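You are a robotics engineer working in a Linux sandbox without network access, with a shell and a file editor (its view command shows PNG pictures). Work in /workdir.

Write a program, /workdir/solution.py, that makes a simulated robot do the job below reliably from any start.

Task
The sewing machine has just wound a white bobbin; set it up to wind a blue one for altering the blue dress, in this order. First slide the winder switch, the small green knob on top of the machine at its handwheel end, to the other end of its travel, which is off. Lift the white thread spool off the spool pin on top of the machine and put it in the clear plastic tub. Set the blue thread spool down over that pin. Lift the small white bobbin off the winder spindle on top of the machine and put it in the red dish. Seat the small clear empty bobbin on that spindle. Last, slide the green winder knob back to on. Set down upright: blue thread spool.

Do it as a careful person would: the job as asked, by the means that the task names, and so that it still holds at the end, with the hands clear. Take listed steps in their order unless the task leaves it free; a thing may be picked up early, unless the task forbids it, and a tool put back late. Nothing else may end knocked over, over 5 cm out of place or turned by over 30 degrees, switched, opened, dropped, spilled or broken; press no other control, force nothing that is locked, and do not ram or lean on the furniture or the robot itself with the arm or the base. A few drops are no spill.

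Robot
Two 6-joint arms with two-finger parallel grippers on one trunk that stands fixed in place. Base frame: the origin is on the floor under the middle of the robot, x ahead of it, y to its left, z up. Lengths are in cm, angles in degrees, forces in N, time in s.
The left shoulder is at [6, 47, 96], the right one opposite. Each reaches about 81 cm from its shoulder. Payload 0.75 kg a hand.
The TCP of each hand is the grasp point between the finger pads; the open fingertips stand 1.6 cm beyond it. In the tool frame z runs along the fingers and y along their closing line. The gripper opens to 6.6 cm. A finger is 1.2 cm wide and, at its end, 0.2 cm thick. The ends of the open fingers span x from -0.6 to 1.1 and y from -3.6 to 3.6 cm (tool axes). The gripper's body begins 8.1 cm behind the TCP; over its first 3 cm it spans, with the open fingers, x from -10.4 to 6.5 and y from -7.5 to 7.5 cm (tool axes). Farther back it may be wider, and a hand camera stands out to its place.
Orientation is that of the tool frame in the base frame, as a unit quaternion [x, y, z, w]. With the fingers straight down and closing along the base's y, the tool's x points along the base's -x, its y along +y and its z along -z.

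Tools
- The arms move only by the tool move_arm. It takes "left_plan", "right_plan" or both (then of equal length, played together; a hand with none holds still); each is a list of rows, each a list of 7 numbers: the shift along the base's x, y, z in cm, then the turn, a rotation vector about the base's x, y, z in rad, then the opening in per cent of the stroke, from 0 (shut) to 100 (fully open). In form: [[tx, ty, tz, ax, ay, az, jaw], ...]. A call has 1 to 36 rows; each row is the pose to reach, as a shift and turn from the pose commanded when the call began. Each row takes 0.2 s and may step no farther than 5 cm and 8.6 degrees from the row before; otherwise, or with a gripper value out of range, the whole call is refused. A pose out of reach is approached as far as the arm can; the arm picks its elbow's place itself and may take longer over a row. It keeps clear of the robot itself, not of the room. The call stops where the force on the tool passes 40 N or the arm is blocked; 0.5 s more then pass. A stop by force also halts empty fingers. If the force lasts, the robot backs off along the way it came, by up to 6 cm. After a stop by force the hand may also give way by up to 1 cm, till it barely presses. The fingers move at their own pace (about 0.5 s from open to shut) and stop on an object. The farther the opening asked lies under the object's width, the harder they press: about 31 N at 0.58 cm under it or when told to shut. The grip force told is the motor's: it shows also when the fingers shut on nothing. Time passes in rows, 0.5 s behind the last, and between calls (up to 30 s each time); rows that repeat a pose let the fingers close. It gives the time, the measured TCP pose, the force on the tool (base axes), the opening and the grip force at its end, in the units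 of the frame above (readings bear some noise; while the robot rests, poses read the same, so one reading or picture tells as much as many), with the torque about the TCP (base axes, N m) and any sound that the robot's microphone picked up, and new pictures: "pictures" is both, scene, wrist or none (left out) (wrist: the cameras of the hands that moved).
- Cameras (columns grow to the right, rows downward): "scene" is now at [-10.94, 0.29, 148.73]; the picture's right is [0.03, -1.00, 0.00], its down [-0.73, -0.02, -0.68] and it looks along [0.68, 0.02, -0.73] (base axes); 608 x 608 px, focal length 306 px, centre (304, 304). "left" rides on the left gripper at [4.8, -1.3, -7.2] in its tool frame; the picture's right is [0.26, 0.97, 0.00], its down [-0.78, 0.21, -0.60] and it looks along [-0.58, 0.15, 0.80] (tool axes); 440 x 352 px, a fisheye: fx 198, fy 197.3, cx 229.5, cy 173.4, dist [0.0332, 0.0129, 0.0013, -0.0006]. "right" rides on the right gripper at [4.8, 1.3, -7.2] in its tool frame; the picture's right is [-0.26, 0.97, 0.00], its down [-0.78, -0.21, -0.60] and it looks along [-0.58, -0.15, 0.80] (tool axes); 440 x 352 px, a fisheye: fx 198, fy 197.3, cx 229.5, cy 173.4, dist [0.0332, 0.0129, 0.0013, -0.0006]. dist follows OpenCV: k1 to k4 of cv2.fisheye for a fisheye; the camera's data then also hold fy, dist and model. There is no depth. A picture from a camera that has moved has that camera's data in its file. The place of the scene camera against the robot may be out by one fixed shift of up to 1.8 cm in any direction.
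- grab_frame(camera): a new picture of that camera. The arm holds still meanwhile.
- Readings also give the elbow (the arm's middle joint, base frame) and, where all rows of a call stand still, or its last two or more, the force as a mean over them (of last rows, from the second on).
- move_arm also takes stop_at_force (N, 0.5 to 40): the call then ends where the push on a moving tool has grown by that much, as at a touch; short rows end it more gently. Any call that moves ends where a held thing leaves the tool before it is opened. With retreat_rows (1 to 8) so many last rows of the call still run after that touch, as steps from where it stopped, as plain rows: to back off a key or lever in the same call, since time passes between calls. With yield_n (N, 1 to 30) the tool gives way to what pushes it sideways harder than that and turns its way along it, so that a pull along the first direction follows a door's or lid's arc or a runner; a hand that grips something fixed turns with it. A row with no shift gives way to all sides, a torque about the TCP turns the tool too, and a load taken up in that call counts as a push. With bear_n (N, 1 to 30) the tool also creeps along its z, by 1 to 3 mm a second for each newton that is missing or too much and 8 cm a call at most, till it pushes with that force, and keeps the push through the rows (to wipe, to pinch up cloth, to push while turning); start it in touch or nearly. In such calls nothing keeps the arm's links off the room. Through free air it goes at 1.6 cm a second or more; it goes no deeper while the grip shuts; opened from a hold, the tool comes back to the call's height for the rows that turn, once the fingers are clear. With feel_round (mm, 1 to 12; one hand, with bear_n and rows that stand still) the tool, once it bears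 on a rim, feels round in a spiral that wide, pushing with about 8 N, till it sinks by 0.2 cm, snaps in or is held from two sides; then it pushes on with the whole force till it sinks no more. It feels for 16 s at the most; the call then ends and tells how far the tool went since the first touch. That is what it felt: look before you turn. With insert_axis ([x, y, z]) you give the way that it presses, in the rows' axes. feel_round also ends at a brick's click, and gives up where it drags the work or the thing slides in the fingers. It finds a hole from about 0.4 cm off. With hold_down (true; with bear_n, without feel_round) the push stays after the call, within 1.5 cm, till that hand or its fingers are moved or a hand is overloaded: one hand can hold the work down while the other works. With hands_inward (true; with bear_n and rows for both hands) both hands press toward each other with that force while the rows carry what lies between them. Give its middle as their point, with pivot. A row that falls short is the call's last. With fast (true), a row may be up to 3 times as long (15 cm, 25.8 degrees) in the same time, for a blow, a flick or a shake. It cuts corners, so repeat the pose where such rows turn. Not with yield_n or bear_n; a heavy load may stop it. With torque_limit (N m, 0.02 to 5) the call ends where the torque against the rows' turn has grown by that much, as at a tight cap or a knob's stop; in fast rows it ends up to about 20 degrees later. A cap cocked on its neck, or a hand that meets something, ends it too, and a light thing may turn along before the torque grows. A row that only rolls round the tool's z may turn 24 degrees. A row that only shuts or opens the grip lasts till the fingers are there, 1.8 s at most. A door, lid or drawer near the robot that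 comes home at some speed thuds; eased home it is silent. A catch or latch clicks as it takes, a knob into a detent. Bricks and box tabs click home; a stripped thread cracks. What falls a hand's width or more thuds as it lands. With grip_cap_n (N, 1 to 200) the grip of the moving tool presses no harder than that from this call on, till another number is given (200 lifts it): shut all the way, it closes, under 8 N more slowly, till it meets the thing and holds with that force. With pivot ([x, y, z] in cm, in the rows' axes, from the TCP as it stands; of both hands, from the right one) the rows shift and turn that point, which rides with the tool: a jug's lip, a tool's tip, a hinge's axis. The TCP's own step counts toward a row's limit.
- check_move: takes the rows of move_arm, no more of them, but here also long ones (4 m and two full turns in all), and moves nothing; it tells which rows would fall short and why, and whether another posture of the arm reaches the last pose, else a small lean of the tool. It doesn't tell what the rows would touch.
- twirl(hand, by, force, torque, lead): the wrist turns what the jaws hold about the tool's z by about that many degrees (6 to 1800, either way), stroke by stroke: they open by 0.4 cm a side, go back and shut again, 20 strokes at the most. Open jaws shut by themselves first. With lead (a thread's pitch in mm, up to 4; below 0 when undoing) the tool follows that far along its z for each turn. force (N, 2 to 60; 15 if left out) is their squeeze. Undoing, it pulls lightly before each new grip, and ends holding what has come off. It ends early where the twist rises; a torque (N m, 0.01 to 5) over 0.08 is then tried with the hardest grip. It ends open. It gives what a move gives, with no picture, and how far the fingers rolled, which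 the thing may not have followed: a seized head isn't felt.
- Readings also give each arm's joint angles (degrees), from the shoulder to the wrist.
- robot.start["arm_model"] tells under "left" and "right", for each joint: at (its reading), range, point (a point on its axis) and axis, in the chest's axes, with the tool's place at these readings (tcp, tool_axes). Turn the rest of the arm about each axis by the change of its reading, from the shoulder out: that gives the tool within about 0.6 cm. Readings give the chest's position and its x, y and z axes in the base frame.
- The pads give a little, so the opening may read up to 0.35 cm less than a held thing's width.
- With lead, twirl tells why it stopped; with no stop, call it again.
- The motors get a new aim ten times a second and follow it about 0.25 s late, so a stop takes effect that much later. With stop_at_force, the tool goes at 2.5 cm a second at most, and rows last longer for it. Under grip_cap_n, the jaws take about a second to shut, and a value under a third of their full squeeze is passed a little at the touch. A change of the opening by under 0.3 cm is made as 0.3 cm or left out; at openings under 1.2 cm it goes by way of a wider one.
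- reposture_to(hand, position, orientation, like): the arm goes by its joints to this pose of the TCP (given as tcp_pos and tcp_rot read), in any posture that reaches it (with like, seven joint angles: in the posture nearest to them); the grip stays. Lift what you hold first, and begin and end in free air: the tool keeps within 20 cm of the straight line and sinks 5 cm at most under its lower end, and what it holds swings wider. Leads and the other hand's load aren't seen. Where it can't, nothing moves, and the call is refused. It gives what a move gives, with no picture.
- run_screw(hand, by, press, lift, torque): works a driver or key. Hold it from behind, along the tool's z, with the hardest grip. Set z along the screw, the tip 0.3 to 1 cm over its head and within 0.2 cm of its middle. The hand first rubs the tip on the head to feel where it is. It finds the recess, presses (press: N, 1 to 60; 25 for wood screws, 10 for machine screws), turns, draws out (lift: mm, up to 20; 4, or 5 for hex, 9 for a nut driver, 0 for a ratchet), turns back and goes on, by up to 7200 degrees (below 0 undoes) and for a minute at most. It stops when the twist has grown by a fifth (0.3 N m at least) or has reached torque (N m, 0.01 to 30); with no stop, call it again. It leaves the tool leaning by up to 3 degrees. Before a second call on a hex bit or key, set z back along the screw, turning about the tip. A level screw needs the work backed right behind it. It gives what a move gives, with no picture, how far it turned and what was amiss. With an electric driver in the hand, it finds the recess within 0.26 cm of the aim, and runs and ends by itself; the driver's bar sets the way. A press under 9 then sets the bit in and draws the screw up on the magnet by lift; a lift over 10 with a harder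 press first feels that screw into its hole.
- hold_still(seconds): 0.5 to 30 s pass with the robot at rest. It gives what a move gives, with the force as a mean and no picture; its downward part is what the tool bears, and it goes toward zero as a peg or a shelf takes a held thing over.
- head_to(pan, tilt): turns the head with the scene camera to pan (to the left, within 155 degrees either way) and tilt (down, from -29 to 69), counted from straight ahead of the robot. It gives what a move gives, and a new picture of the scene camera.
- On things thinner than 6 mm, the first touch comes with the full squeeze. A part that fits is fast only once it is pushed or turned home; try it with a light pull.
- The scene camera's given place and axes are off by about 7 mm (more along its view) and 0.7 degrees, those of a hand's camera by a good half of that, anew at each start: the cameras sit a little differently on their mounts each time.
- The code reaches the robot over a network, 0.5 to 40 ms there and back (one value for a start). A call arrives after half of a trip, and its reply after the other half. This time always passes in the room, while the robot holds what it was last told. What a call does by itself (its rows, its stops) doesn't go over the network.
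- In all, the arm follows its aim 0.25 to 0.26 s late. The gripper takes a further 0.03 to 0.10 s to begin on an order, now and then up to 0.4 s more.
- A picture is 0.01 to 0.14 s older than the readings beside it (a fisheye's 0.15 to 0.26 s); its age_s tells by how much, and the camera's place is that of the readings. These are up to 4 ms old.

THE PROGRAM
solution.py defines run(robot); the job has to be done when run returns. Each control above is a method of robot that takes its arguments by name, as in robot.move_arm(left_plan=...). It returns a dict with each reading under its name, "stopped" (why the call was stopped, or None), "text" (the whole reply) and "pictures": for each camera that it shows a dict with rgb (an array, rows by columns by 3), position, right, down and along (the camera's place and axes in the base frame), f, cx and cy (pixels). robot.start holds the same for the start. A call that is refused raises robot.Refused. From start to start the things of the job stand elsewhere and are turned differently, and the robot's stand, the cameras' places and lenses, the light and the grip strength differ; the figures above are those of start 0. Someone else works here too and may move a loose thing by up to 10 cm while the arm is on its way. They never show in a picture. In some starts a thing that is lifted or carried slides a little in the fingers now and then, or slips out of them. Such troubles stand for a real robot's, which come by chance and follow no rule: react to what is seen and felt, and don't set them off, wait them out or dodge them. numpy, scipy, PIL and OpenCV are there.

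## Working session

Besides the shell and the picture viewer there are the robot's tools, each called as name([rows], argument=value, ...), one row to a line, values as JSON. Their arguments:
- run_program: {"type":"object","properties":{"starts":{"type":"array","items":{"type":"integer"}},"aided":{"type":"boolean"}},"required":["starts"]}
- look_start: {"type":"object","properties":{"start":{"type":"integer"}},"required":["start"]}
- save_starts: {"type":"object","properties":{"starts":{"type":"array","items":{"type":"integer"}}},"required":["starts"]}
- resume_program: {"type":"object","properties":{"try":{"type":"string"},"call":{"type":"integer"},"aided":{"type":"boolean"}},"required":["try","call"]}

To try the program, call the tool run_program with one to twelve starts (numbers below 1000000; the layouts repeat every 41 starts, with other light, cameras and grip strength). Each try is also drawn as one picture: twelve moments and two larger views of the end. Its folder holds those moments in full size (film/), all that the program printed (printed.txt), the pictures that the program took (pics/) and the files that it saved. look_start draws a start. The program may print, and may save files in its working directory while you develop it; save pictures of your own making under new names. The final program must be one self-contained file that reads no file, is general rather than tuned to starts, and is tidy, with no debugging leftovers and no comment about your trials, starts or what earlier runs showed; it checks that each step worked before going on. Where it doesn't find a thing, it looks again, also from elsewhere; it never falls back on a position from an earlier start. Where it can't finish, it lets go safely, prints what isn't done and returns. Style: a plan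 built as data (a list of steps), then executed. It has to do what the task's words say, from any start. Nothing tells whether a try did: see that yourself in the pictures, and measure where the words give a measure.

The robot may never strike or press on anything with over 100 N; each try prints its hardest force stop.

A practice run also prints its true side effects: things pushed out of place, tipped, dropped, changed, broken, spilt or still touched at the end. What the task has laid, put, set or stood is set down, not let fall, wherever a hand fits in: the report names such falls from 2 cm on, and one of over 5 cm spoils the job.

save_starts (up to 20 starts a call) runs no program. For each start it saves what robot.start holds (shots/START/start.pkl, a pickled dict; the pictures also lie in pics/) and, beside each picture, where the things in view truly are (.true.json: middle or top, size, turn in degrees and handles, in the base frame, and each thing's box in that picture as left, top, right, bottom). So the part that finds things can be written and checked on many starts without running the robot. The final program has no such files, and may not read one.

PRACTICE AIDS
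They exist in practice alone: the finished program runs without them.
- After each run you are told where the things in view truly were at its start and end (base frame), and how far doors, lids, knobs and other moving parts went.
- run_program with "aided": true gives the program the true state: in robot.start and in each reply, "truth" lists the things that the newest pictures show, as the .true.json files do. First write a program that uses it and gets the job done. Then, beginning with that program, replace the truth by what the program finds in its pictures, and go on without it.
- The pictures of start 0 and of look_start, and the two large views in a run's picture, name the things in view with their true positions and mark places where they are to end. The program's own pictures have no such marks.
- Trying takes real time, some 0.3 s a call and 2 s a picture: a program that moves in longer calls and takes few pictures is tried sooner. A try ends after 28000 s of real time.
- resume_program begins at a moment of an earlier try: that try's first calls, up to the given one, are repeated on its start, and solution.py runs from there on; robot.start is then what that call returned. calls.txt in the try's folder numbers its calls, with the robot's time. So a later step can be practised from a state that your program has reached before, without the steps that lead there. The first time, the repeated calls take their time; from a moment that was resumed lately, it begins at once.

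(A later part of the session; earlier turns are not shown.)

View /workdir/runs/007_start4/film.png

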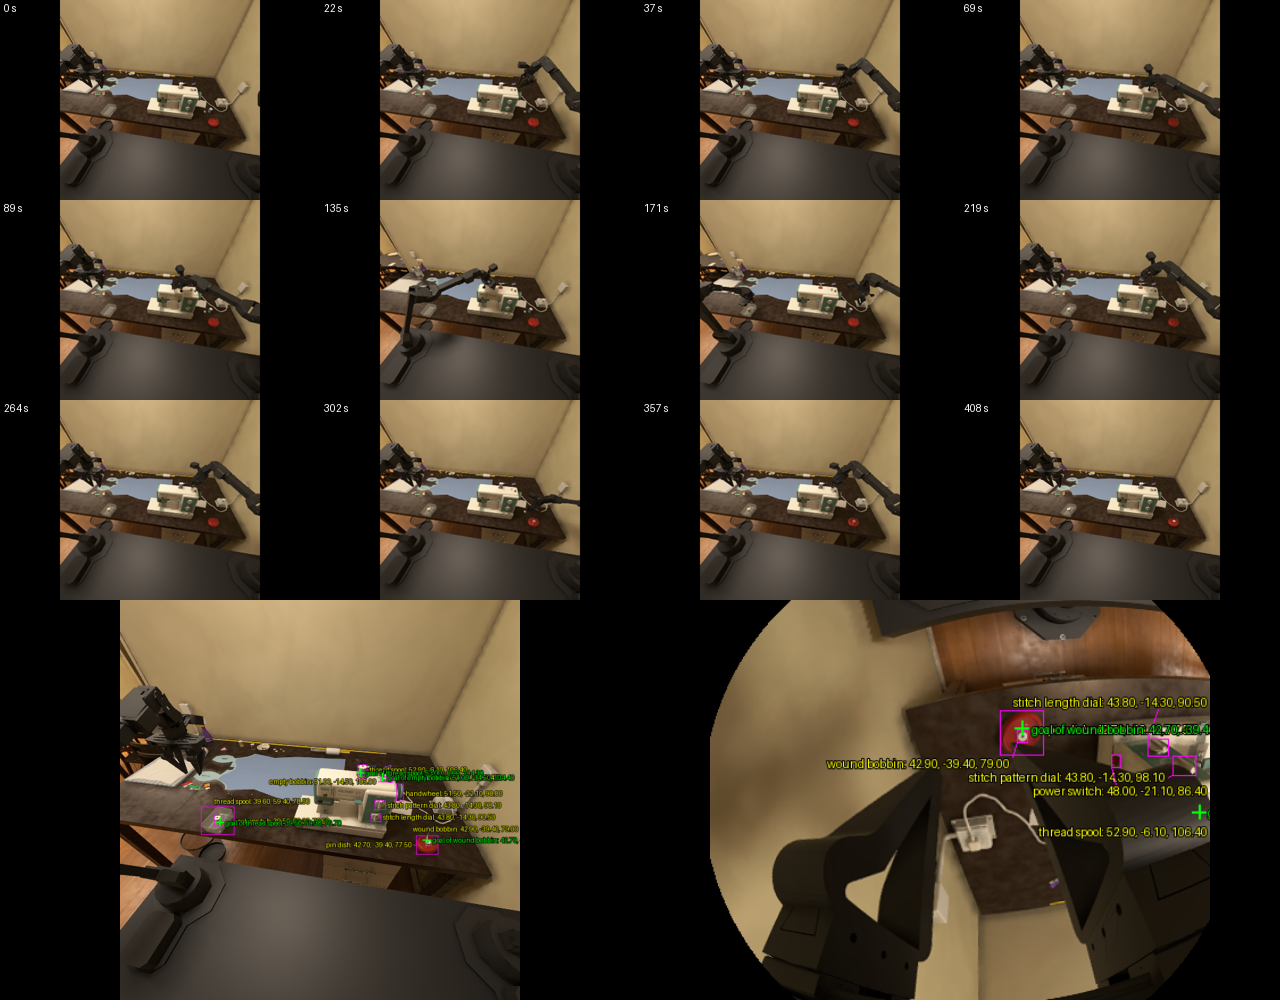

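```bash
cd /workdir/runs/007_start4; wc log.txt; sed -n '/== take call.*left/,$p' log.txt | cut -c1-230 | sed 's/  */ /g' | grep -v 'machine share' | head -150
```

```text
  416  7705 42639 log.txt
== take call40 ['left', 'white spool', '', '']
 l call41 t128 n7 at [-3.25 16.86 36.1 ] err [-0.08 0.11 -0.37] dq [ 0.11 -0.38 1.24 -0.37 -0.63 0.17] w 4.39 F [-9.6, 10.1, -10.2]
 look True tool [-3.36 16.67 36.1 ] off [-0.43 -0.26 0.15 -0.09 0.79 -1.63] left [ 0.01 -0.01 -0.02] [-0.01 -0.02 0.02] 
 fit#36 call42 pale/lit/dark share 0.88 n 136 moved [-0.05 0.17 0.01] [-0. -0. 0.]
 sight white spool True [-0.85 14.24 28.17]
 l call43 t131 n4 at [-1.76 15.58 33.81] err [0.16 0.07 0.02] dq [ 0.13 -0.1 0.28 0.03 -0.54 0.25] w 4.39 F [9.7, -9.4, 7.6]
 look True tool [-1.84 15.57 33.82] off [-0.61 -0.15 0.27 0.28 0.6 -2.1 ] left [0.03 0.06 0.07] [-0. -0.03 -0.01] 
 fit#38 call44 pale/lit/dark share 0.88 n 172 moved [-0.08 -0.04 0.02] [-0. -0. -0.]
 sight white spool True [-0.93 14.27 28.18]
 l call45 t133 n3 at [-1.23 14.68 32.02] err [0. 0.05 0.03] dq [ 0.07 -0.14 0.2 -0.16 -0.12 0.18] w 4.39 F [-0.5, 0.9, -0.9]
 look True tool [-1.22 14.69 32.02] off [-0.57 -0.15 0.27 0.23 0.59 -2.02] left [0.01 0.08 0.05] [-0. -0.03 -0.01] 
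 fit#40 call46 pale/lit/dark share 0.91 n 192 moved [ 0.02 -0. -0.02] [ 0. -0. 0.]
 sight white spool True [-0.92 14.25 28.16]
 grip call47 3.3 -> 3.3 0.0
 grip call48 0 -> 2.71 28.1
 l call49 t139 n4 at [-1.22 14.62 33.4 ] err [-0. -0.06 -0.17] dq [-0.02 0.05 0.23 -0.11 -0.28 0.29] w 2.71 F [-10.1, 9.9, -8.0]
 fit#41 call50 pale/lit/dark share 0.87 n 162 moved [ 0.04 -0.01 0.02] [ 0.17 -0.59 0. ]
 look True tool [-1.22 14.61 33.4 ] off [-0.59 -0.15 0.32 0.27 0.52 -2.09] left [0. 0.05 0. ] [-0.01 -0.02 -0.01] load white spool grip [ 0.25 -0.02 1. ] tilt 44.4 foot [-0.86 14.18 29.52] axis [-0.58 0.33]
== stand_in call50 ['left', '', 'tub']
 choose (array([-11.95, 73.58, 0.3 ]), 80, 14)
 l call52 t154 n35 at [-11.81 73.8 11.7 ] err [ 0.08 -0.21 0.16] dq [-0.55 -0.09 -0.17 0.1 0.54 -0.88] w 2.71 F [-5.6, 0.5, -3.4]
 fit#43 call53 pale/lit/dark share 0.90 n 162 moved [ 0.02 0. -0.01] [-0.05 -0.1 -0. ]
 look False tool [-11.84 73.8 11.69] off [-0.59 -0.15 0.32 0.27 0.52 -2.09] left [0. 0. 0.] [-0. -0. -0.] load white spool grip [ 0.24 -0.01 1.01] tilt 44.3 foot [-11.87 73.41 7.78] axis [ 1.97 13.31]
 fit#45 call53 pale share 0.76 n 123 moved [ 0.21 0.25 -0.11] [-0. -0. -0.37]
 sight tub True [-11.73 73.82 -0.11]
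 l call54 t157 n9 at [-11.83 74.19 5.23] err [-0.16 -0.05 -0.01] dq [-0.14 -0.09 0.26 0.11 0.17 -0.12] w 2.71 F [-4.2, -0.9, -2.5]
 l call55 t159 n5 C at [-11.37 74.36 4.58] err [0.3 0.12 0.44] dq [-0.04 -0.39 -0.49 -0.07 0.59 0.27] w 2.71 F [2.1, -1.8, 4.3]
 fit#46 call56 pale/lit/dark share 0.87 n 162 moved [ 0.08 0. -0.01] [ 0.06 -0.11 0. ]
 look False tool [-11.37 74.36 4.57] off [-0.59 -0.15 0.32 0.27 0.52 -2.09] left [0. 0. 0.] [-0. -0. -0.] load white spool grip [ 0.2 -0.01 1.08] tilt 44.2 foot [-11.39 74.05 0.63] axis [ 2.08 13.12]
== let_go call56 ['left', '']
 l call57 t161 n1 C at [-11.34 74.36 4.59] err [ 0.03 -0. 0.02] dq [-0. 0. -0.07 -0.07 0.04 0.09] w 2.71 F [-0.7, -0.3, -1.2]
 grip call58 3.2 -> 3.21 0.0
 grip call59 4.4 -> 4.41 0.1
 l call60 t165 n6 at [-10.88 74.45 8.71] err [0.35 0.05 0.09] dq [-0.14 0.32 -0.55 0.45 0.16 -0.66] w 4.41 F [7.9, 3.0, -2.1]
 l call61 t167 n5 at [-11.21 73.01 11.74] err [-0.07 -0.14 -0.04] dq [-0.26 0. 0.09 -0.04 0.17 0.03] w 4.41 F [3.0, 0.4, -1.9]
 look False tool [-11.21 73.01 11.74] off [-0.59 -0.15 0.32 0.27 0.52 -2.09] left [0. 0. 0.] [-0. -0. -0.] 
 fit#49 call62 pale/lit/dark share 0.57 n 143 moved [-0.4 -0.11 0.07] [-0. -0. 0.]
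 sight white spool True [-11.35 73.64 0.7 ]
== survey call62 ['right', 'blue spool']
 choose [ -5. -22. 24.]
 r call63 t171 n13 at [ -4.97 -22.04 24.05] err [ 0.03 -0.04 0.05] dq [-0.38 -0.25 0.19 0.65 -0.36 -0.31] w 4.38 F [-1.8, -1.7, -2.1]
 look True tool [ -4.94 -22.06 24.12] off [-0.27 -0.22 -0.01 -0.41 1.33 -3.06] left [ 0.01 0.05 -0.02] [ 0.01 -0.02 -0.03] 
 fit#51 call64 red share 1.00 n 63 moved [ 0.18 -0.02 -0.02] [-0. 0. 10.61]
 fit#52 call64 red share 1.00 n 63 moved [ 0.15 -0.12 -0.02] [ 0. 0. -5.81]
 fit#53 call64 red share 1.00 n 63 moved [-0.22 0.33 -0.02] [-0. -0. -5.63]
 fit#54 call64 red share 0.97 n 63 moved [-0.23 0.25 -0.01] [-0. -0. 9.68]
 fit#55 call64 pale/blue/pale/lit/dark share 0.96 n 28 moved [ 0.07 -0.02 0. ] [-0. -0. -0.]
 fit#56 call64 pale/blue/pale/lit/dark share 0.37 n 38 moved [ 0.02 -0.01 0. ] [ 0. -0. 0.]
 fit#57 call64 pale/blue/pale/lit/dark share 0.43 n 28 moved [ 0.12 -0.05 0. ] [0. 0. 0.]
 fit#58 call64 pale/blue/pale/lit/dark share 0.35 n 37 moved [ 0.09 -0.06 0. ] [ 0. 0. -0.]
 fit#59 call64 pale/pale/pale/lit/dark share 0.86 n 42 moved [ 0.08 -0.03 -0. ] [ 0. -0. 0.]
 fit#60 call64 pale/pale/pale/lit/dark share 0.62 n 39 moved [-0.06 0.12 -0. ] [-0. -0. 0.]
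 fit#61 call64 pale/pale/pale/lit/dark share 0.85 n 41 moved [-0.3 -0.03 -0. ] [ 0. -0. 0.]
 fit#62 call64 pale/pale/pale/lit/dark share 0.26 n 43 moved [ 0.14 -0.05 0. ] [-0. 0. 0.]
 spotted {'white spool': array([-11.35, 73.64, 0.7 ]), 'blue spool': array([ 5.69, -25.15, 0. ]), 'white bobbin': array([ 0. , 0. , 28.4]), 'clear bobbin': array([ 4.18, -20.13, -0. ]), 'tub': array([-11.73, 73.82, -
 l call65 t181 n25 at [-20.65 61.76 39.98] err [0.25 0.12 0.36] dq [ 0.19 0.17 -0.87 0.12 -0.1 0.34] w 4.41 F [2.5, 0.4, -0.6]
== wake call65 ['right']
== take call65 ['right', 'blue spool', '', '']
 r call66 t193 n28 at [ 2.8 -27.77 7.87] err [ 0. -0.19 -0.13] dq [-0.35 0.29 -0.03 0.25 0.34 -0.83] w 4.38 F [3.2, -0.8, -1.8]
 look False tool [ 2.81 -27.74 7.85] off [-0.27 -0.22 -0.01 -0.41 1.33 -3.06] left [ 0. 0. -0.] [ 0. -0. -0.] 
 fit#64 call67 pale/blue/pale/lit/dark share 0.76 n 211 moved [-0.12 0.01 -0.03] [-0. -0. 0.]
 sight blue spool True [ 5.59 -25.22 -0.03]
 r call68 t196 n4 at [ 3.9 -26.36 5.24] err [-0.29 0.03 -0.2 ] dq [-0.08 0.05 0.45 0.14 0.25 -0.45] w 4.38 F [-2.2, -0.6, -2.4]
 look False tool [ 3.9 -26.36 5.23] off [-0.27 -0.22 -0.01 -0.41 1.33 -3.06] left [ 0. 0. -0.] [ 0. -0. -0.] 
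 fit#66 call69 pale/blue/pale/lit/dark share 0.80 n 260 moved [-0.04 -0.01 0.01] [-0. -0. -0.]
 sight blue spool True [ 5.57 -25.25 -0.02]
 r call70 t198 n3 at [ 5.17 -25.48 3.78] err [0.01 0.11 0.03] dq [ 0.04 0.04 -0.06 -0.06 0.23 0.01] w 4.38 F [3.3, -2.1, -1.9]
 look False tool [ 5.17 -25.48 3.78] off [-0.27 -0.22 -0.01 -0.41 1.33 -3.06] left [ 0. 0. -0.] [ 0. -0. -0.] 
 fit#68 call71 pale/blue/pale/lit/dark share 0.75 n 289 moved [ 0.14 -0. -0.01] [-0. -0. 0.]
 sight blue spool True [ 5.68 -25.16 -0.03]
 grip call72 3.3 -> 3.29 0.1
 grip call73 0 -> 2.68 28.4
 r call74 t203 n4 at [ 5.08 -25.45 5.05] err [-0.1 0.02 -0.21] dq [ 0.03 0.2 0.02 -0.25 -0.04 0.05] w 2.68 F [-1.9, 0.2, -2.5]
 fit#69 call75 pale/blue/pale/lit/dark share 0.86 n 225 moved [-0.08 0. 0.05] [-0.32 -0.64 0. ]
 look False tool [ 5.08 -25.45 5.05] off [-0.27 -0.22 -0.01 -0.41 1.33 -3.06] left [ 0. 0. -0.] [ 0. -0. -0.] load blue spool grip [0.28 0.02 0.84] tilt 49.4 foot [ 5.45 -25.13 1.3 ] axis [-0.43 -0.04]
== thread_onto call75 ['right', '']
 choose (array([ 2. , 8.5, 28.3]), 40, 0)
 r call77 t220 n37 at [ 1.58 8.46 38.71] err [-0.08 0.27 -0.05] dq [ 0.25 0.17 -0.11 -0.05 -0.2 0.34] w 2.68 F [0.8, 0.9, -1.5]
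 fit#71 call78 pale/blue/pale/lit/dark share 0.97 n 222 moved [ 0.01 -0.02 -0. ] [-0.08 -0.13 0. ]
 look True tool [ 1.57 8.42 38.67] off [-0.29 -0.2 -0.08 -0.43 1.31 -3.1 ] left [ 0.11 -0.06 -0.06] [ 0.04 -0.02 -0. ] load blue spool grip [0.28 0. 0.85] tilt 49.3 foot [ 1.93 8.73 34.91] axis [-0.28 -0.2 ]
 r call79 t222 n2 at [ 1.63 8.37 37.7 ] err [-0.02 0.18 -0.16] dq [ 0.21 0.34 -0.34 -0.3 0.21 0.55] w 2.68 F [2.0, 3.3, -0.5]
 r call80 t223 n2 at [ 1.71 8.15 37.78] err [ 0.06 -0.05 -0.08] dq [-0.09 0.01 0.12 0.09 -0.11 0.1 ] w 2.68 F [8.0, 6.5, 3.4]
 r call81 t224 n2 at [ 1.69 8.1 37.93] err [ 0.04 -0.09 0.07] dq [ 0.05 0.04 -0.25 -0.53 0.33 0.28] w 2.68 F [12.6, 11.4, 8.4]
 r call82 t226 n2 at [ 1.61 8.16 37.65] err [-0.04 -0.04 -0.21] dq [ 0.01 0.02 0.18 -0.05 0.18 0.04] w 2.68 F [-7.6, -7.2, -8.5]
 r call83 t227 n2 at [ 1.65 8.23 38.06] err [0. 0.03 0.2 ] dq [-0.01 -0.05 -0.17 0.13 -0.07 -0.03] w 2.68 F [0.6, 1.7, -1.3]
 fit#73 call84 pale/blue/pale/lit/dark share 0.94 n 223 moved [ 0. -0. -0.] [-0.03 -0.03 0. ]
 look True tool [ 1.62 8.31 38.12] off [-0.27 -0.16 -0.11 -0.45 1.36 -3.09] left [ 0.14 -0.19 -0.04] [-0.02 0.05 -0. ] load blue spool grip [0.28 0. 0.85] tilt 49.3 foot [ 1.99 8.64 34.36] axis [-0.32 -0.35]
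 r call85 t229 n2 at [ 1.66 8.18 37.66] err [ 0.01 -0.01 0.05] dq [-0.03 -0.02 -0.03 0.07 0. 0.06] w 2.68 F [6.6, 5.8, 4.4]
 fit#75 call86 pale/blue/pale/lit/dark share 0.90 n 156 moved [ 0.06 -0.01 -0.04] [-0.1 -0.03 0. ]
 look True tool [ 1.62 8.16 37.61] off [-0.27 -0.16 -0.13 -0.45 1.32 -3.1 ] left [ 0.15 -0.18 -0.05] [ 0.04 0.05 -0. ] load blue spool grip [ 0.26 -0. 0.92] tilt 49.3 foot [ 2.03 8.5 33.81] axis [-0.06 -0.05]
 r call87 t231 n5 C at [ 1.62 8.15 36.2 ] err [ 0.02 -0.01 -0.3 ] dq [ 0.04 -0.03 0.59 -0.24 -0.47 0.31] w 2.68 F [13.9, 13.1, 7.9]
 fit#77 call88 pale/blue/pale/lit/dark share 0.94 n 221 moved [-0.06 0.01 0.03] [0.07 0.09 0. ]
 look True tool [ 1.64 8.16 36.29] off [-0.27 -0.14 -0.11 -0.46 1.38 -3.1 ] left [ 0.11 -0.22 -0.08] [-0.04 0.04 -0.04] load blue spool grip [0.28 0. 0.85] tilt 49.3 foot [ 1.99 8.46 32.53] axis [0.12 0.04]
 r call89 t237 n20 C at [ 1.56 8.11 32.19] err [-0.09 -0.08 0.43] dq [ 0.01 -0.44 0.01 -0.04 0.12 0.04] w 2.68 F [-1.2, 0.1, -0.2]
 fit#79 call90 pale/blue/pale/lit/dark share 0.92 n 220 moved [-0.01 -0. 0. ] [-0.09 0.11 0. ]
 look True tool [ 1.5 8.08 32.13] off [-0.28 -0.12 -0.09 -0.47 1.27 -3.11] left [ 0.15 -0.1 -0.1 ] [ 0.04 0.05 -0.04] load blue spool grip [0.28 0. 0.84] tilt 49.5 foot [ 1.85 8.37 28.37] axis [-0.14 0.08]
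== let_go call90 ['right']
 r call91 t238 n1 C at [ 1.48 8.07 32.18] err [-0.02 -0.01 0.05] dq [-0. 0.02 -0.2 0.05 0.32 0.01] w 2.68 F [4.4, 5.0, 0.8]
 grip call92 3.2 -> 3.19 0.0
 grip call93 4.4 -> 4.39 0.1
 r call94 t243 n5 at [-0.08 6.77 34.94] err [-0.13 -0. 0.18] dq [ 0.08 -0.33 0.28 -0. -0.21 -0.06] w 4.39 F [1.3, 1.2, -0.9]
 look True tool [-0.11 6.75 34.87] off [-0.28 -0.13 -0.07 -0.47 1.29 -3.09] left [ 0.13 -0.02 0. ] [ 0.11 0.06 -0.02] 
 fit#82 call95 pale/blue/pale/lit/dark share 0.84 n 234 moved [-0.01 0.01 -0.08] [-0. -0. 0.]
 sight blue spool True [ 1.84 8.37 28.29]
== wake call95 ['right']
== take call95 ['right', 'white bobbin', '', '']
 r call96 t249 n12 at [-1.38 -1.74 36.04] err [-0.1 -0.21 0.32] dq [-0.22 -0.43 0.09 0.24 0.2 -0.21] w 3.58 F [-12.3, -7.9, -11.1]
 look True tool [-1.29 -1.67 35.94] off [-0.28 -0.1 -0.02 -0.45 1.28 -3.11] left [-0.03 -0.03 -0.01] [0.05 0.03 0.09] 
 fit#84 call97 pale/lit/dark share 0.40 n 91 moved [-0.03 -0. -0.01] [ 0. -0. -0.]
 sight white bobbin False [ 0. 0. 28.4]
 r call98 t251 n5 at [-0.52 -0.84 32.36] err [ 0.07 -0.13 -0.14] dq [-0.14 -0.05 0.33 -0.05 -0.2 -0.16] w 3.58 F [4.9, 2.0, 0.6]
 look True tool [-0.53 -0.9 32.5 ] off [-0.29 -0.05 0.03 -0.45 1.27 -3.11] left [0.02 0.02 0. ] [ 0.04 -0. -0.04] 
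 fit#86 call99 pale/lit/dark share 0.50 n 117 moved [-0.05 0. -0.02] [-0. -0. -0.]
 sight white bobbin False [ 0. 0. 28.4]
 r call100 t253 n3 at [-0.21 -0.1 30.26] err [-0.08 0.05 -0.11] dq [ 0.09 -0.19 0.52 0.02 -0.42 -0. ] w 3.58 F [13.2, 9.6, 7.0]
 look True tool [-0.25 -0.13 30.29] off [-0.29 -0.04 0.06 -0.45 1.23 -3.11] left [-0.04 0.11 -0.06] [ 0.07 0.01 -0.08] 
 fit#88 call101 pale/lit/dark share 0.63 n 139 moved [-0.06 -0.01 -0.03] [-0. -0. 0.]
 sight white bobbin True [-0.03 -0.05 28.37]
 r call102 t255 n2 at [-0.13 -0.2 30.48] err [0.03 0.01 0.14] dq [ 0.04 -0.12 0. -0.13 -0.16 0.03] w 3.58 F [6.8, 4.4, 2.4]
 r call103 t256 n2 at [-0.16 -0.17 30.18] err [-0. 0.04 -0.16] dq [ 0.06 0.15 0.02 -0.07 0.01 0.08] w 3.58 F [1.6, 1.4, -0.4]
 r call104 t258 n2 at [-0.18 -0.17 30.5 ] err [-0.02 0.04 0.16] dq [ 0.12 -0.18 0.04 -0.21 -0.15 0.28] w 3.58 F [10.0, 6.9, 5.9]
 r call105 t259 n2 at [-0.14 -0.23 30.39] err [ 0.02 -0.02 0.05] dq [ 0. -0.02 -0.07 -0.09 0.04 0.05] w 3.58 F [5.0, 2.6, 0.1]
 grip call106 2.55 -> 2.59 0.1
 grip call107 0 -> 1.92 28.1
 r call108 t264 n7 C at [-0.15 -0.17 32.98] err [ 0.02 0.03 -0.16] dq [ 0.02 0. 0.31 0.01 -0.32 -0.13] w 1.92 F [0.8, 0.9, -0.9]
 fit#89 call109 pale/lit/dark share 0.87 n 87 moved [ 0.07 -0.02 0.01] [-0. -0.14 -0. ]
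 look True tool [-0.1 -0.14 32.98] off [-0.29 -0.05 0.09 -0.46 1.2 -3.1 ] left [ 0.03 0.07 -0.03] [ 0.03 -0.01 -0.05] load white bobbin grip [ 0.45 -0.02 1.61] tilt 24.9 foot [ 0.09 0.05 30.98] axis [-0.21 -0.08]
== stand_in call109 ['right', '', 'dish']
 choose (array([ -8.17, -24.94, 2.18]), 40, 0)
 r call110 t274 n25 at [ -8.36 -25. 10.26] err [0.02 0.1 0.08] dq [-0.06 0.01 -0.17 0.52 0.4 -0.58] w 1.92 F [1.5, 0.5, -2.7]
 fit#91 call111 pale/lit/dark share 0.90 n 91 moved [-0.14 0.02 0.09] [-0.11 0.17 -0. ]
 look False tool [ -8.34 -24.96 10.23] off [-0.29 -0.05 0.09 -0.46 1.2 -3.1 ] left [ 0. 0.01 -0. ] [ 0. -0. -0.01] load white bobbin grip [ 0.54 -0. 1.47] tilt 25.1 foot [ -8.24 -24.87 8.32] axis [ 0.1 -0.19]
 fit#93 call111 red share 0.70 n 119 moved [ 0.01 0.33 -0.28] [ 0. -0. 3.89]
 sight dish True [ -8.43 -25.14 -0.3 ]
 r call112 t277 n8 at [ -8.56 -25.23 4.47] err [-0.02 -0. -0.14] dq [-0.02 0.26 -0.01 0.29 -0.04 -0.07] w 1.92 F [1.7, -0.6, -2.1]
 r call113 t279 n5 C at [ -8.19 -25.03 4.21] err [0.34 0.19 0.7 ] dq [ 0.17 -0.99 -0.13 0.41 0.15 -0.46] w 1.92 F [2.0, -0.1, 2.3]
 fit#94 call114 pale/lit/dark share 0.98 n 86 moved [ 0.1 -0. -0.05] [ 0.11 -0.18 0. ]
 look False tool [ -8.19 -25.03 4.21] off [-0.29 -0.05 0.09 -0.46 1.2 -3.1 ] left [ 0. 0. -0.] [ 0. -0. -0.] load white bobbin grip [ 0.48 -0.01 1.56] tilt 24.9 foot [ -7.97 -24.88 2.25] axis [-1.2 -0.44]
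== let_go call114 ['right', '']
 r call115 t280 n1 C at [ -8.22 -25.08 4.21] err [-0.03 -0.05 0. ] dq [-0.09 -0.04 0.07 0.1 0.02 -0.19] w 1.92 F [1.4, 2.0, -3.6]
 grip call116 2.45 -> 2.42 0.1
 grip call117 3.6 -> 3.61 0.1
 r call118 t284 n2 at [ -8.32 -25.15 5.2 ] err [-0.02 -0. 0.02] dq [ 0.03 -0.12 0.23 0.7 -0.29 -0.96] w 3.61 F [7.1, 1.8, -2.0]
 r call119 t286 n5 at [ -9.24 -25.78 8.34] err [-0.06 0.07 -0.05] dq [ 0.06 0.06 0.05 0.22 0.06 -0.41] w 3.61 F [1.5, 1.1, -3.2]
 look False tool [ -9.24 -25.78 8.34] off [-0.29 -0.05 0.09 -0.46 1.2 -3.1 ] left [ 0. 0. -0.] [ 0. -0. -0.] 
 fit#97 call120 pale/lit/dark share 0.92 n 103 moved [-0.07 0.01 -0.05] [-0. 0. 0.]
 sight white bobbin True [ -8.03 -24.92 2.21]
== survey call120 ['right', 'clear bobbin']
 choose [ -5. -22. 24.]
 r call121 t293 n18 at [ -5.03 -22.02 23.96] err [-0.03 -0.02 -0.04] dq [-0.24 0.04 -0. 0.47 0.09 -0.43] w 3.61 F [-7.3, -2.1, -4.8]
```

```bash
cd /workdir/runs/007_start4; sed -n '/== survey call120/,$p' log.txt | cut -c1-230 | sed 's/  */ /g' | grep -v 'machine share' | grep -v 'dq' | sed 's/off \[.*\] load/load/; s/off \[.*//' | head -90; cd ../../dev; python rv.py 007_start4 45 46 49 68 71 84 88 93 94 97 z=2 raw=1 c=5 s=0.8
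```

```text
== survey call120 ['right', 'clear bobbin']
 choose [ -5. -22. 24.]
 look True tool [ -4.98 -21.99 24.05] 
 fit#99 call122 red share 0.98 n 63 moved [ 0.2 0.02 -0.02] [-0. 0. 10.82]
 fit#100 call122 red share 0.98 n 63 moved [ 0.2 -0.07 -0.02] [-0. 0. -6.6]
 fit#101 call122 red share 0.97 n 63 moved [-0.18 0.38 -0.02] [-0. -0. -6.48]
 fit#102 call122 red share 1.00 n 63 moved [-0.28 0.3 -0.03] [-0. -0. 11.1]
 fit#103 call122 pale/pale/pale/lit/dark share 0.76 n 17 moved [ 0.24 -0.04 0. ] [-0. -0. -0.]
 fit#104 call122 pale/pale/pale/lit/dark share 0.49 n 39 moved [-0.02 0.12 -0. ] [-0. -0. 0.]
 fit#105 call122 pale/pale/pale/lit/dark share 0.26 n 43 moved [ 0.07 0.1 -0. ] [-0. 0. 0.]
 fit#106 call122 pale/pale/pale/lit/dark share 0.23 n 40 moved [-0.09 0.17 -0. ] [-0. -0. 0.]
 spotted {'white spool': array([-11.35, 73.64, 0.7 ]), 'blue spool': array([ 1.84, 8.37, 28.29]), 'white bobbin': array([ -8.03, -24.92, 2.21]), 'clear bobbin': array([ 4.14, -20.14, 0. ]), 'tub': array([-11.73, 73.82,
== wake call122 ['right']
== take call122 ['right', 'clear bobbin', '', '']
 look False tool [ 2.81 -21.73 7.27] 
 fit#108 call124 pale/pale/pale/lit/dark share 1.00 n 89 moved [ 0.05 0. -0.09] [-0. -0. 0.]
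 sight clear bobbin True [ 4.17 -20.1 -0.09]
 look False tool [ 3.58 -20.74 4. ] 
 fit#110 call126 pale/pale/pale/lit/dark share 0.97 n 111 moved [-0.02 -0.07 -0. ] [-0. -0. 0.]
 sight clear bobbin True [ 4.2 -20.16 -0.09]
 look False tool [ 4.05 -20.29 1.84] 
 fit#112 call128 pale/pale/pale/lit/dark share 0.83 n 129 moved [0.07 0.08 0.04] [-0. -0. -0.]
 sight clear bobbin True [ 4.18 -20.06 -0.05]
 grip call129 2.55 -> 2.52 0.0
 grip call130 0 -> 1.88 28.6
 fit#113 call132 pale/pale/pale/lit/dark share 0.95 n 87 moved [ 0.03 -0.02 -0.01] [ 0.04 -0.43 -0. ]
 look False tool [ 4.08 -20.32 3.3 ] load clear bobbin grip [ 0.43 -0.02 1.57] tilt 24.7 foot [ 4.27 -20.12 1.35] axis [-0.13 -0.23]
== thread_onto call132 ['right', '']
 choose (array([ 0. , 0. , 28.4]), 50, 0)
 fit#115 call134 pale/pale/pale/lit/dark share 0.95 n 82 moved [ 0.13 -0.01 -0.09] [ 0.18 -0.79 -0. ]
 look True tool [ 0.01 -0.29 33.38] load clear bobbin grip [ 0.36 -0.03 1.7 ] tilt 23.9 foot [ 0.29 -0.01 31.33] axis [-0.53 -0.54]
 fit#117 call140 pale/pale/pale/lit/dark share 0.87 n 83 moved [ 0.04 -0. -0.02] [ 0.09 -0.69 -0. ]
 look True tool [-0.41 -0.23 32.56] load clear bobbin grip [ 0.34 -0.04 1.74] tilt 23.2 foot [-0.14 0.05 30.48] axis [-0.06 -0.46]
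 fit#119 call143 pale/pale/pale/lit/dark share 0.85 n 85 moved [ 0.01 -0. -0. ] [ 0.04 -0.32 -0. ]
 look True tool [-0.31 -0.28 32.31] load clear bobbin grip [ 0.33 -0.04 1.74] tilt 22.9 foot [-0.03 -0.01 30.23] axis [-0.12 -0.25]
 fit#121 call145 pale/pale/pale/lit/dark share 0.86 n 85 moved [ 0.02 -0. -0.02] [-0.02 -0.43 -0. ]
 look True tool [-0.21 -0.19 31.99] load clear bobbin grip [ 0.32 -0.04 1.77] tilt 22.5 foot [ 0.12 0.1 29.9 ] axis [-1.3 -0.93]
 fit#123 call147 pale/pale/pale/lit/dark share 0.89 n 84 moved [-0.01 -0. -0. ] [ 0.03 0.36 -0. ]
 look True tool [-0.12 -0.08 32.31] load clear bobbin grip [ 0.32 -0.04 1.77] tilt 22.8 foot [ 0.2 0.22 30.22] axis [-0.98 -0.67]
 fit#125 call151 pale/pale/pale/lit/dark share 0.86 n 84 moved [-0. 0. 0.] [0.07 0.05 0. ]
 look True tool [-0.3 -0.29 32.79] load clear bobbin grip [ 0.32 -0.04 1.76] tilt 22.9 foot [-0.01 -0.02 30.69] axis [ 0.11 -0. ]
 fit#127 call157 pale/pale/pale/lit/dark share 0.89 n 84 moved [ 0. -0. -0.] [-0.02 -0.13 -0. ]
 look True tool [-0.3 -0.27 32.42] load clear bobbin grip [ 0.32 -0.04 1.77] tilt 22.8 foot [-0.01 0.01 30.32] axis [-0.11 -0.3 ]
 fit#129 call159 pale/pale/pale/lit/dark share 0.86 n 85 moved [0. 0. 0.01] [-0.09 -0.44 0. ]
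 look True tool [-0.42 -0.33 32.13] load clear bobbin grip [ 0.32 -0.04 1.76] tilt 22.3 foot [-0.11 -0.04 30.04] axis [-1.11 -1.07]
 fit#131 call161 pale/pale/pale/lit/dark share 0.89 n 85 moved [-0. 0. -0.] [0.05 0.27 0. ]
 look True tool [-0.57 -0.33 32.5 ] load clear bobbin grip [ 0.32 -0.04 1.76] tilt 22.6 foot [-0.26 -0.03 30.41] axis [-0.77 -0.94]
 fit#133 call167 pale/pale/pale/lit/dark share 0.91 n 86 moved [ 0.01 -0. -0.01] [ 0.04 -0.24 -0. ]
 look True tool [-0.29 -0.35 32.78] load clear bobbin grip [ 0.32 -0.04 1.77] tilt 22.3 foot [-0.01 -0.08 30.67] axis [-0.02 -0.19]
 fit#135 call169 pale/pale/pale/lit/dark share 0.86 n 85 moved [-0. -0. 0.01] [-0.2 -0.62 -0. ]
 look True tool [-0.24 -0.28 32.38] load clear bobbin grip [ 0.32 -0.04 1.76] tilt 21.7 foot [ 0.03 -0.02 30.28] axis [-0.25 -0.41]
 fit#137 call171 pale/pale/pale/lit/dark share 0.80 n 85 moved [-0.01 0. 0. ] [-0.05 0.45 -0. ]
 look True tool [-0.4 -0.35 32.17] load clear bobbin grip [ 0.32 -0.04 1.75] tilt 22.2 foot [-0.11 -0.1 30.08] axis [-0.62 -0.05]
 fit#139 call173 pale/pale/pale/lit/dark share 0.86 n 85 moved [-0.02 0. 0.02] [-0.11 0.03 -0. ]
 look True tool [-0.52 -0.42 32.49] load clear bobbin grip [ 0.33 -0.04 1.73] tilt 22.2 foot [-0.25 -0.17 30.42] axis [-0.61 0.09]
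 fit#141 call179 pale/pale/pale/lit/dark share 0.92 n 83 moved [ 0. 0. -0.02] [0.04 0.79 0. ]
 look True tool [-0.13 -0.16 32.94] load clear bobbin grip [ 0.33 -0.04 1.75] tilt 23.0 foot [ 0.14 0.1 30.85] axis [0.01 0.31]
 fit#143 call183 pale/pale/pale/lit/dark share 0.87 n 85 moved [ 0.01 -0. 0. ] [-0.02 -0.63 -0. ]
 look True tool [-0.27 -0.18 32.26] load clear bobbin grip [ 0.32 -0.04 1.75] tilt 22.4 foot [ 0.01 0.09 30.17] axis [-0.41 -0.42]
 fit#145 call185 pale/pale/pale/lit/dark share 0.81 n 88 moved [0.04 0. 0.04] [-0.23 -1.2 0. ]
 look True tool [-0.2 -0.2 31.19] load clear bobbin grip [ 0.28 -0.04 1.73] tilt 21.2 foot [ 0.09 0.09 29.14] axis [-1. -0.78]
 fit#147 call187 pale/pale/pale/lit/dark share 0.82 n 87 moved [-0.01 0.02 -0.02] [-0.25 0.75 0. ]
 look True tool [-0.19 -0.2 30.39] load clear bobbin grip [ 0.29 -0.02 1.74] tilt 21.9 foot [ 0.06 0.08 28.31] axis [-0.2 0.49]
== let_go call187 ['right']
 grip call189 2.45 -> 2.42 0.0
 grip call190 3.6 -> 3.61 0.0
 look True tool [-0.81 -1.02 33.83] 
 fit#150 call192 pale/pale/pale/lit/dark share 0.55 n 101 moved [-0.04 -0.04 -0.06] [ 0. -0. -0.]
 sight clear bobbin True [ 0.07 0.02 28.26]
== wake call192 ['right']
 choose (80, 20)
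== read_switch call193 ['right']
 look True tool [-0.79 -3.96 34.32] 
 fit#152 call194 green share 0.95 n 57 moved [-0.7 0.01 0.01] [-0. -0. 0.]
 grip call197 1.3 -> 1.65 15.7
 grip call200 3.4 -> 3.44 0.0
== read_switch call201 ['right']
 look True tool [-0.13 -3.51 33.53] 
 fit#154 call202 green share 0.97 n 61 moved [0.7 0.01 0.01] [-0. -0. -0.]
```

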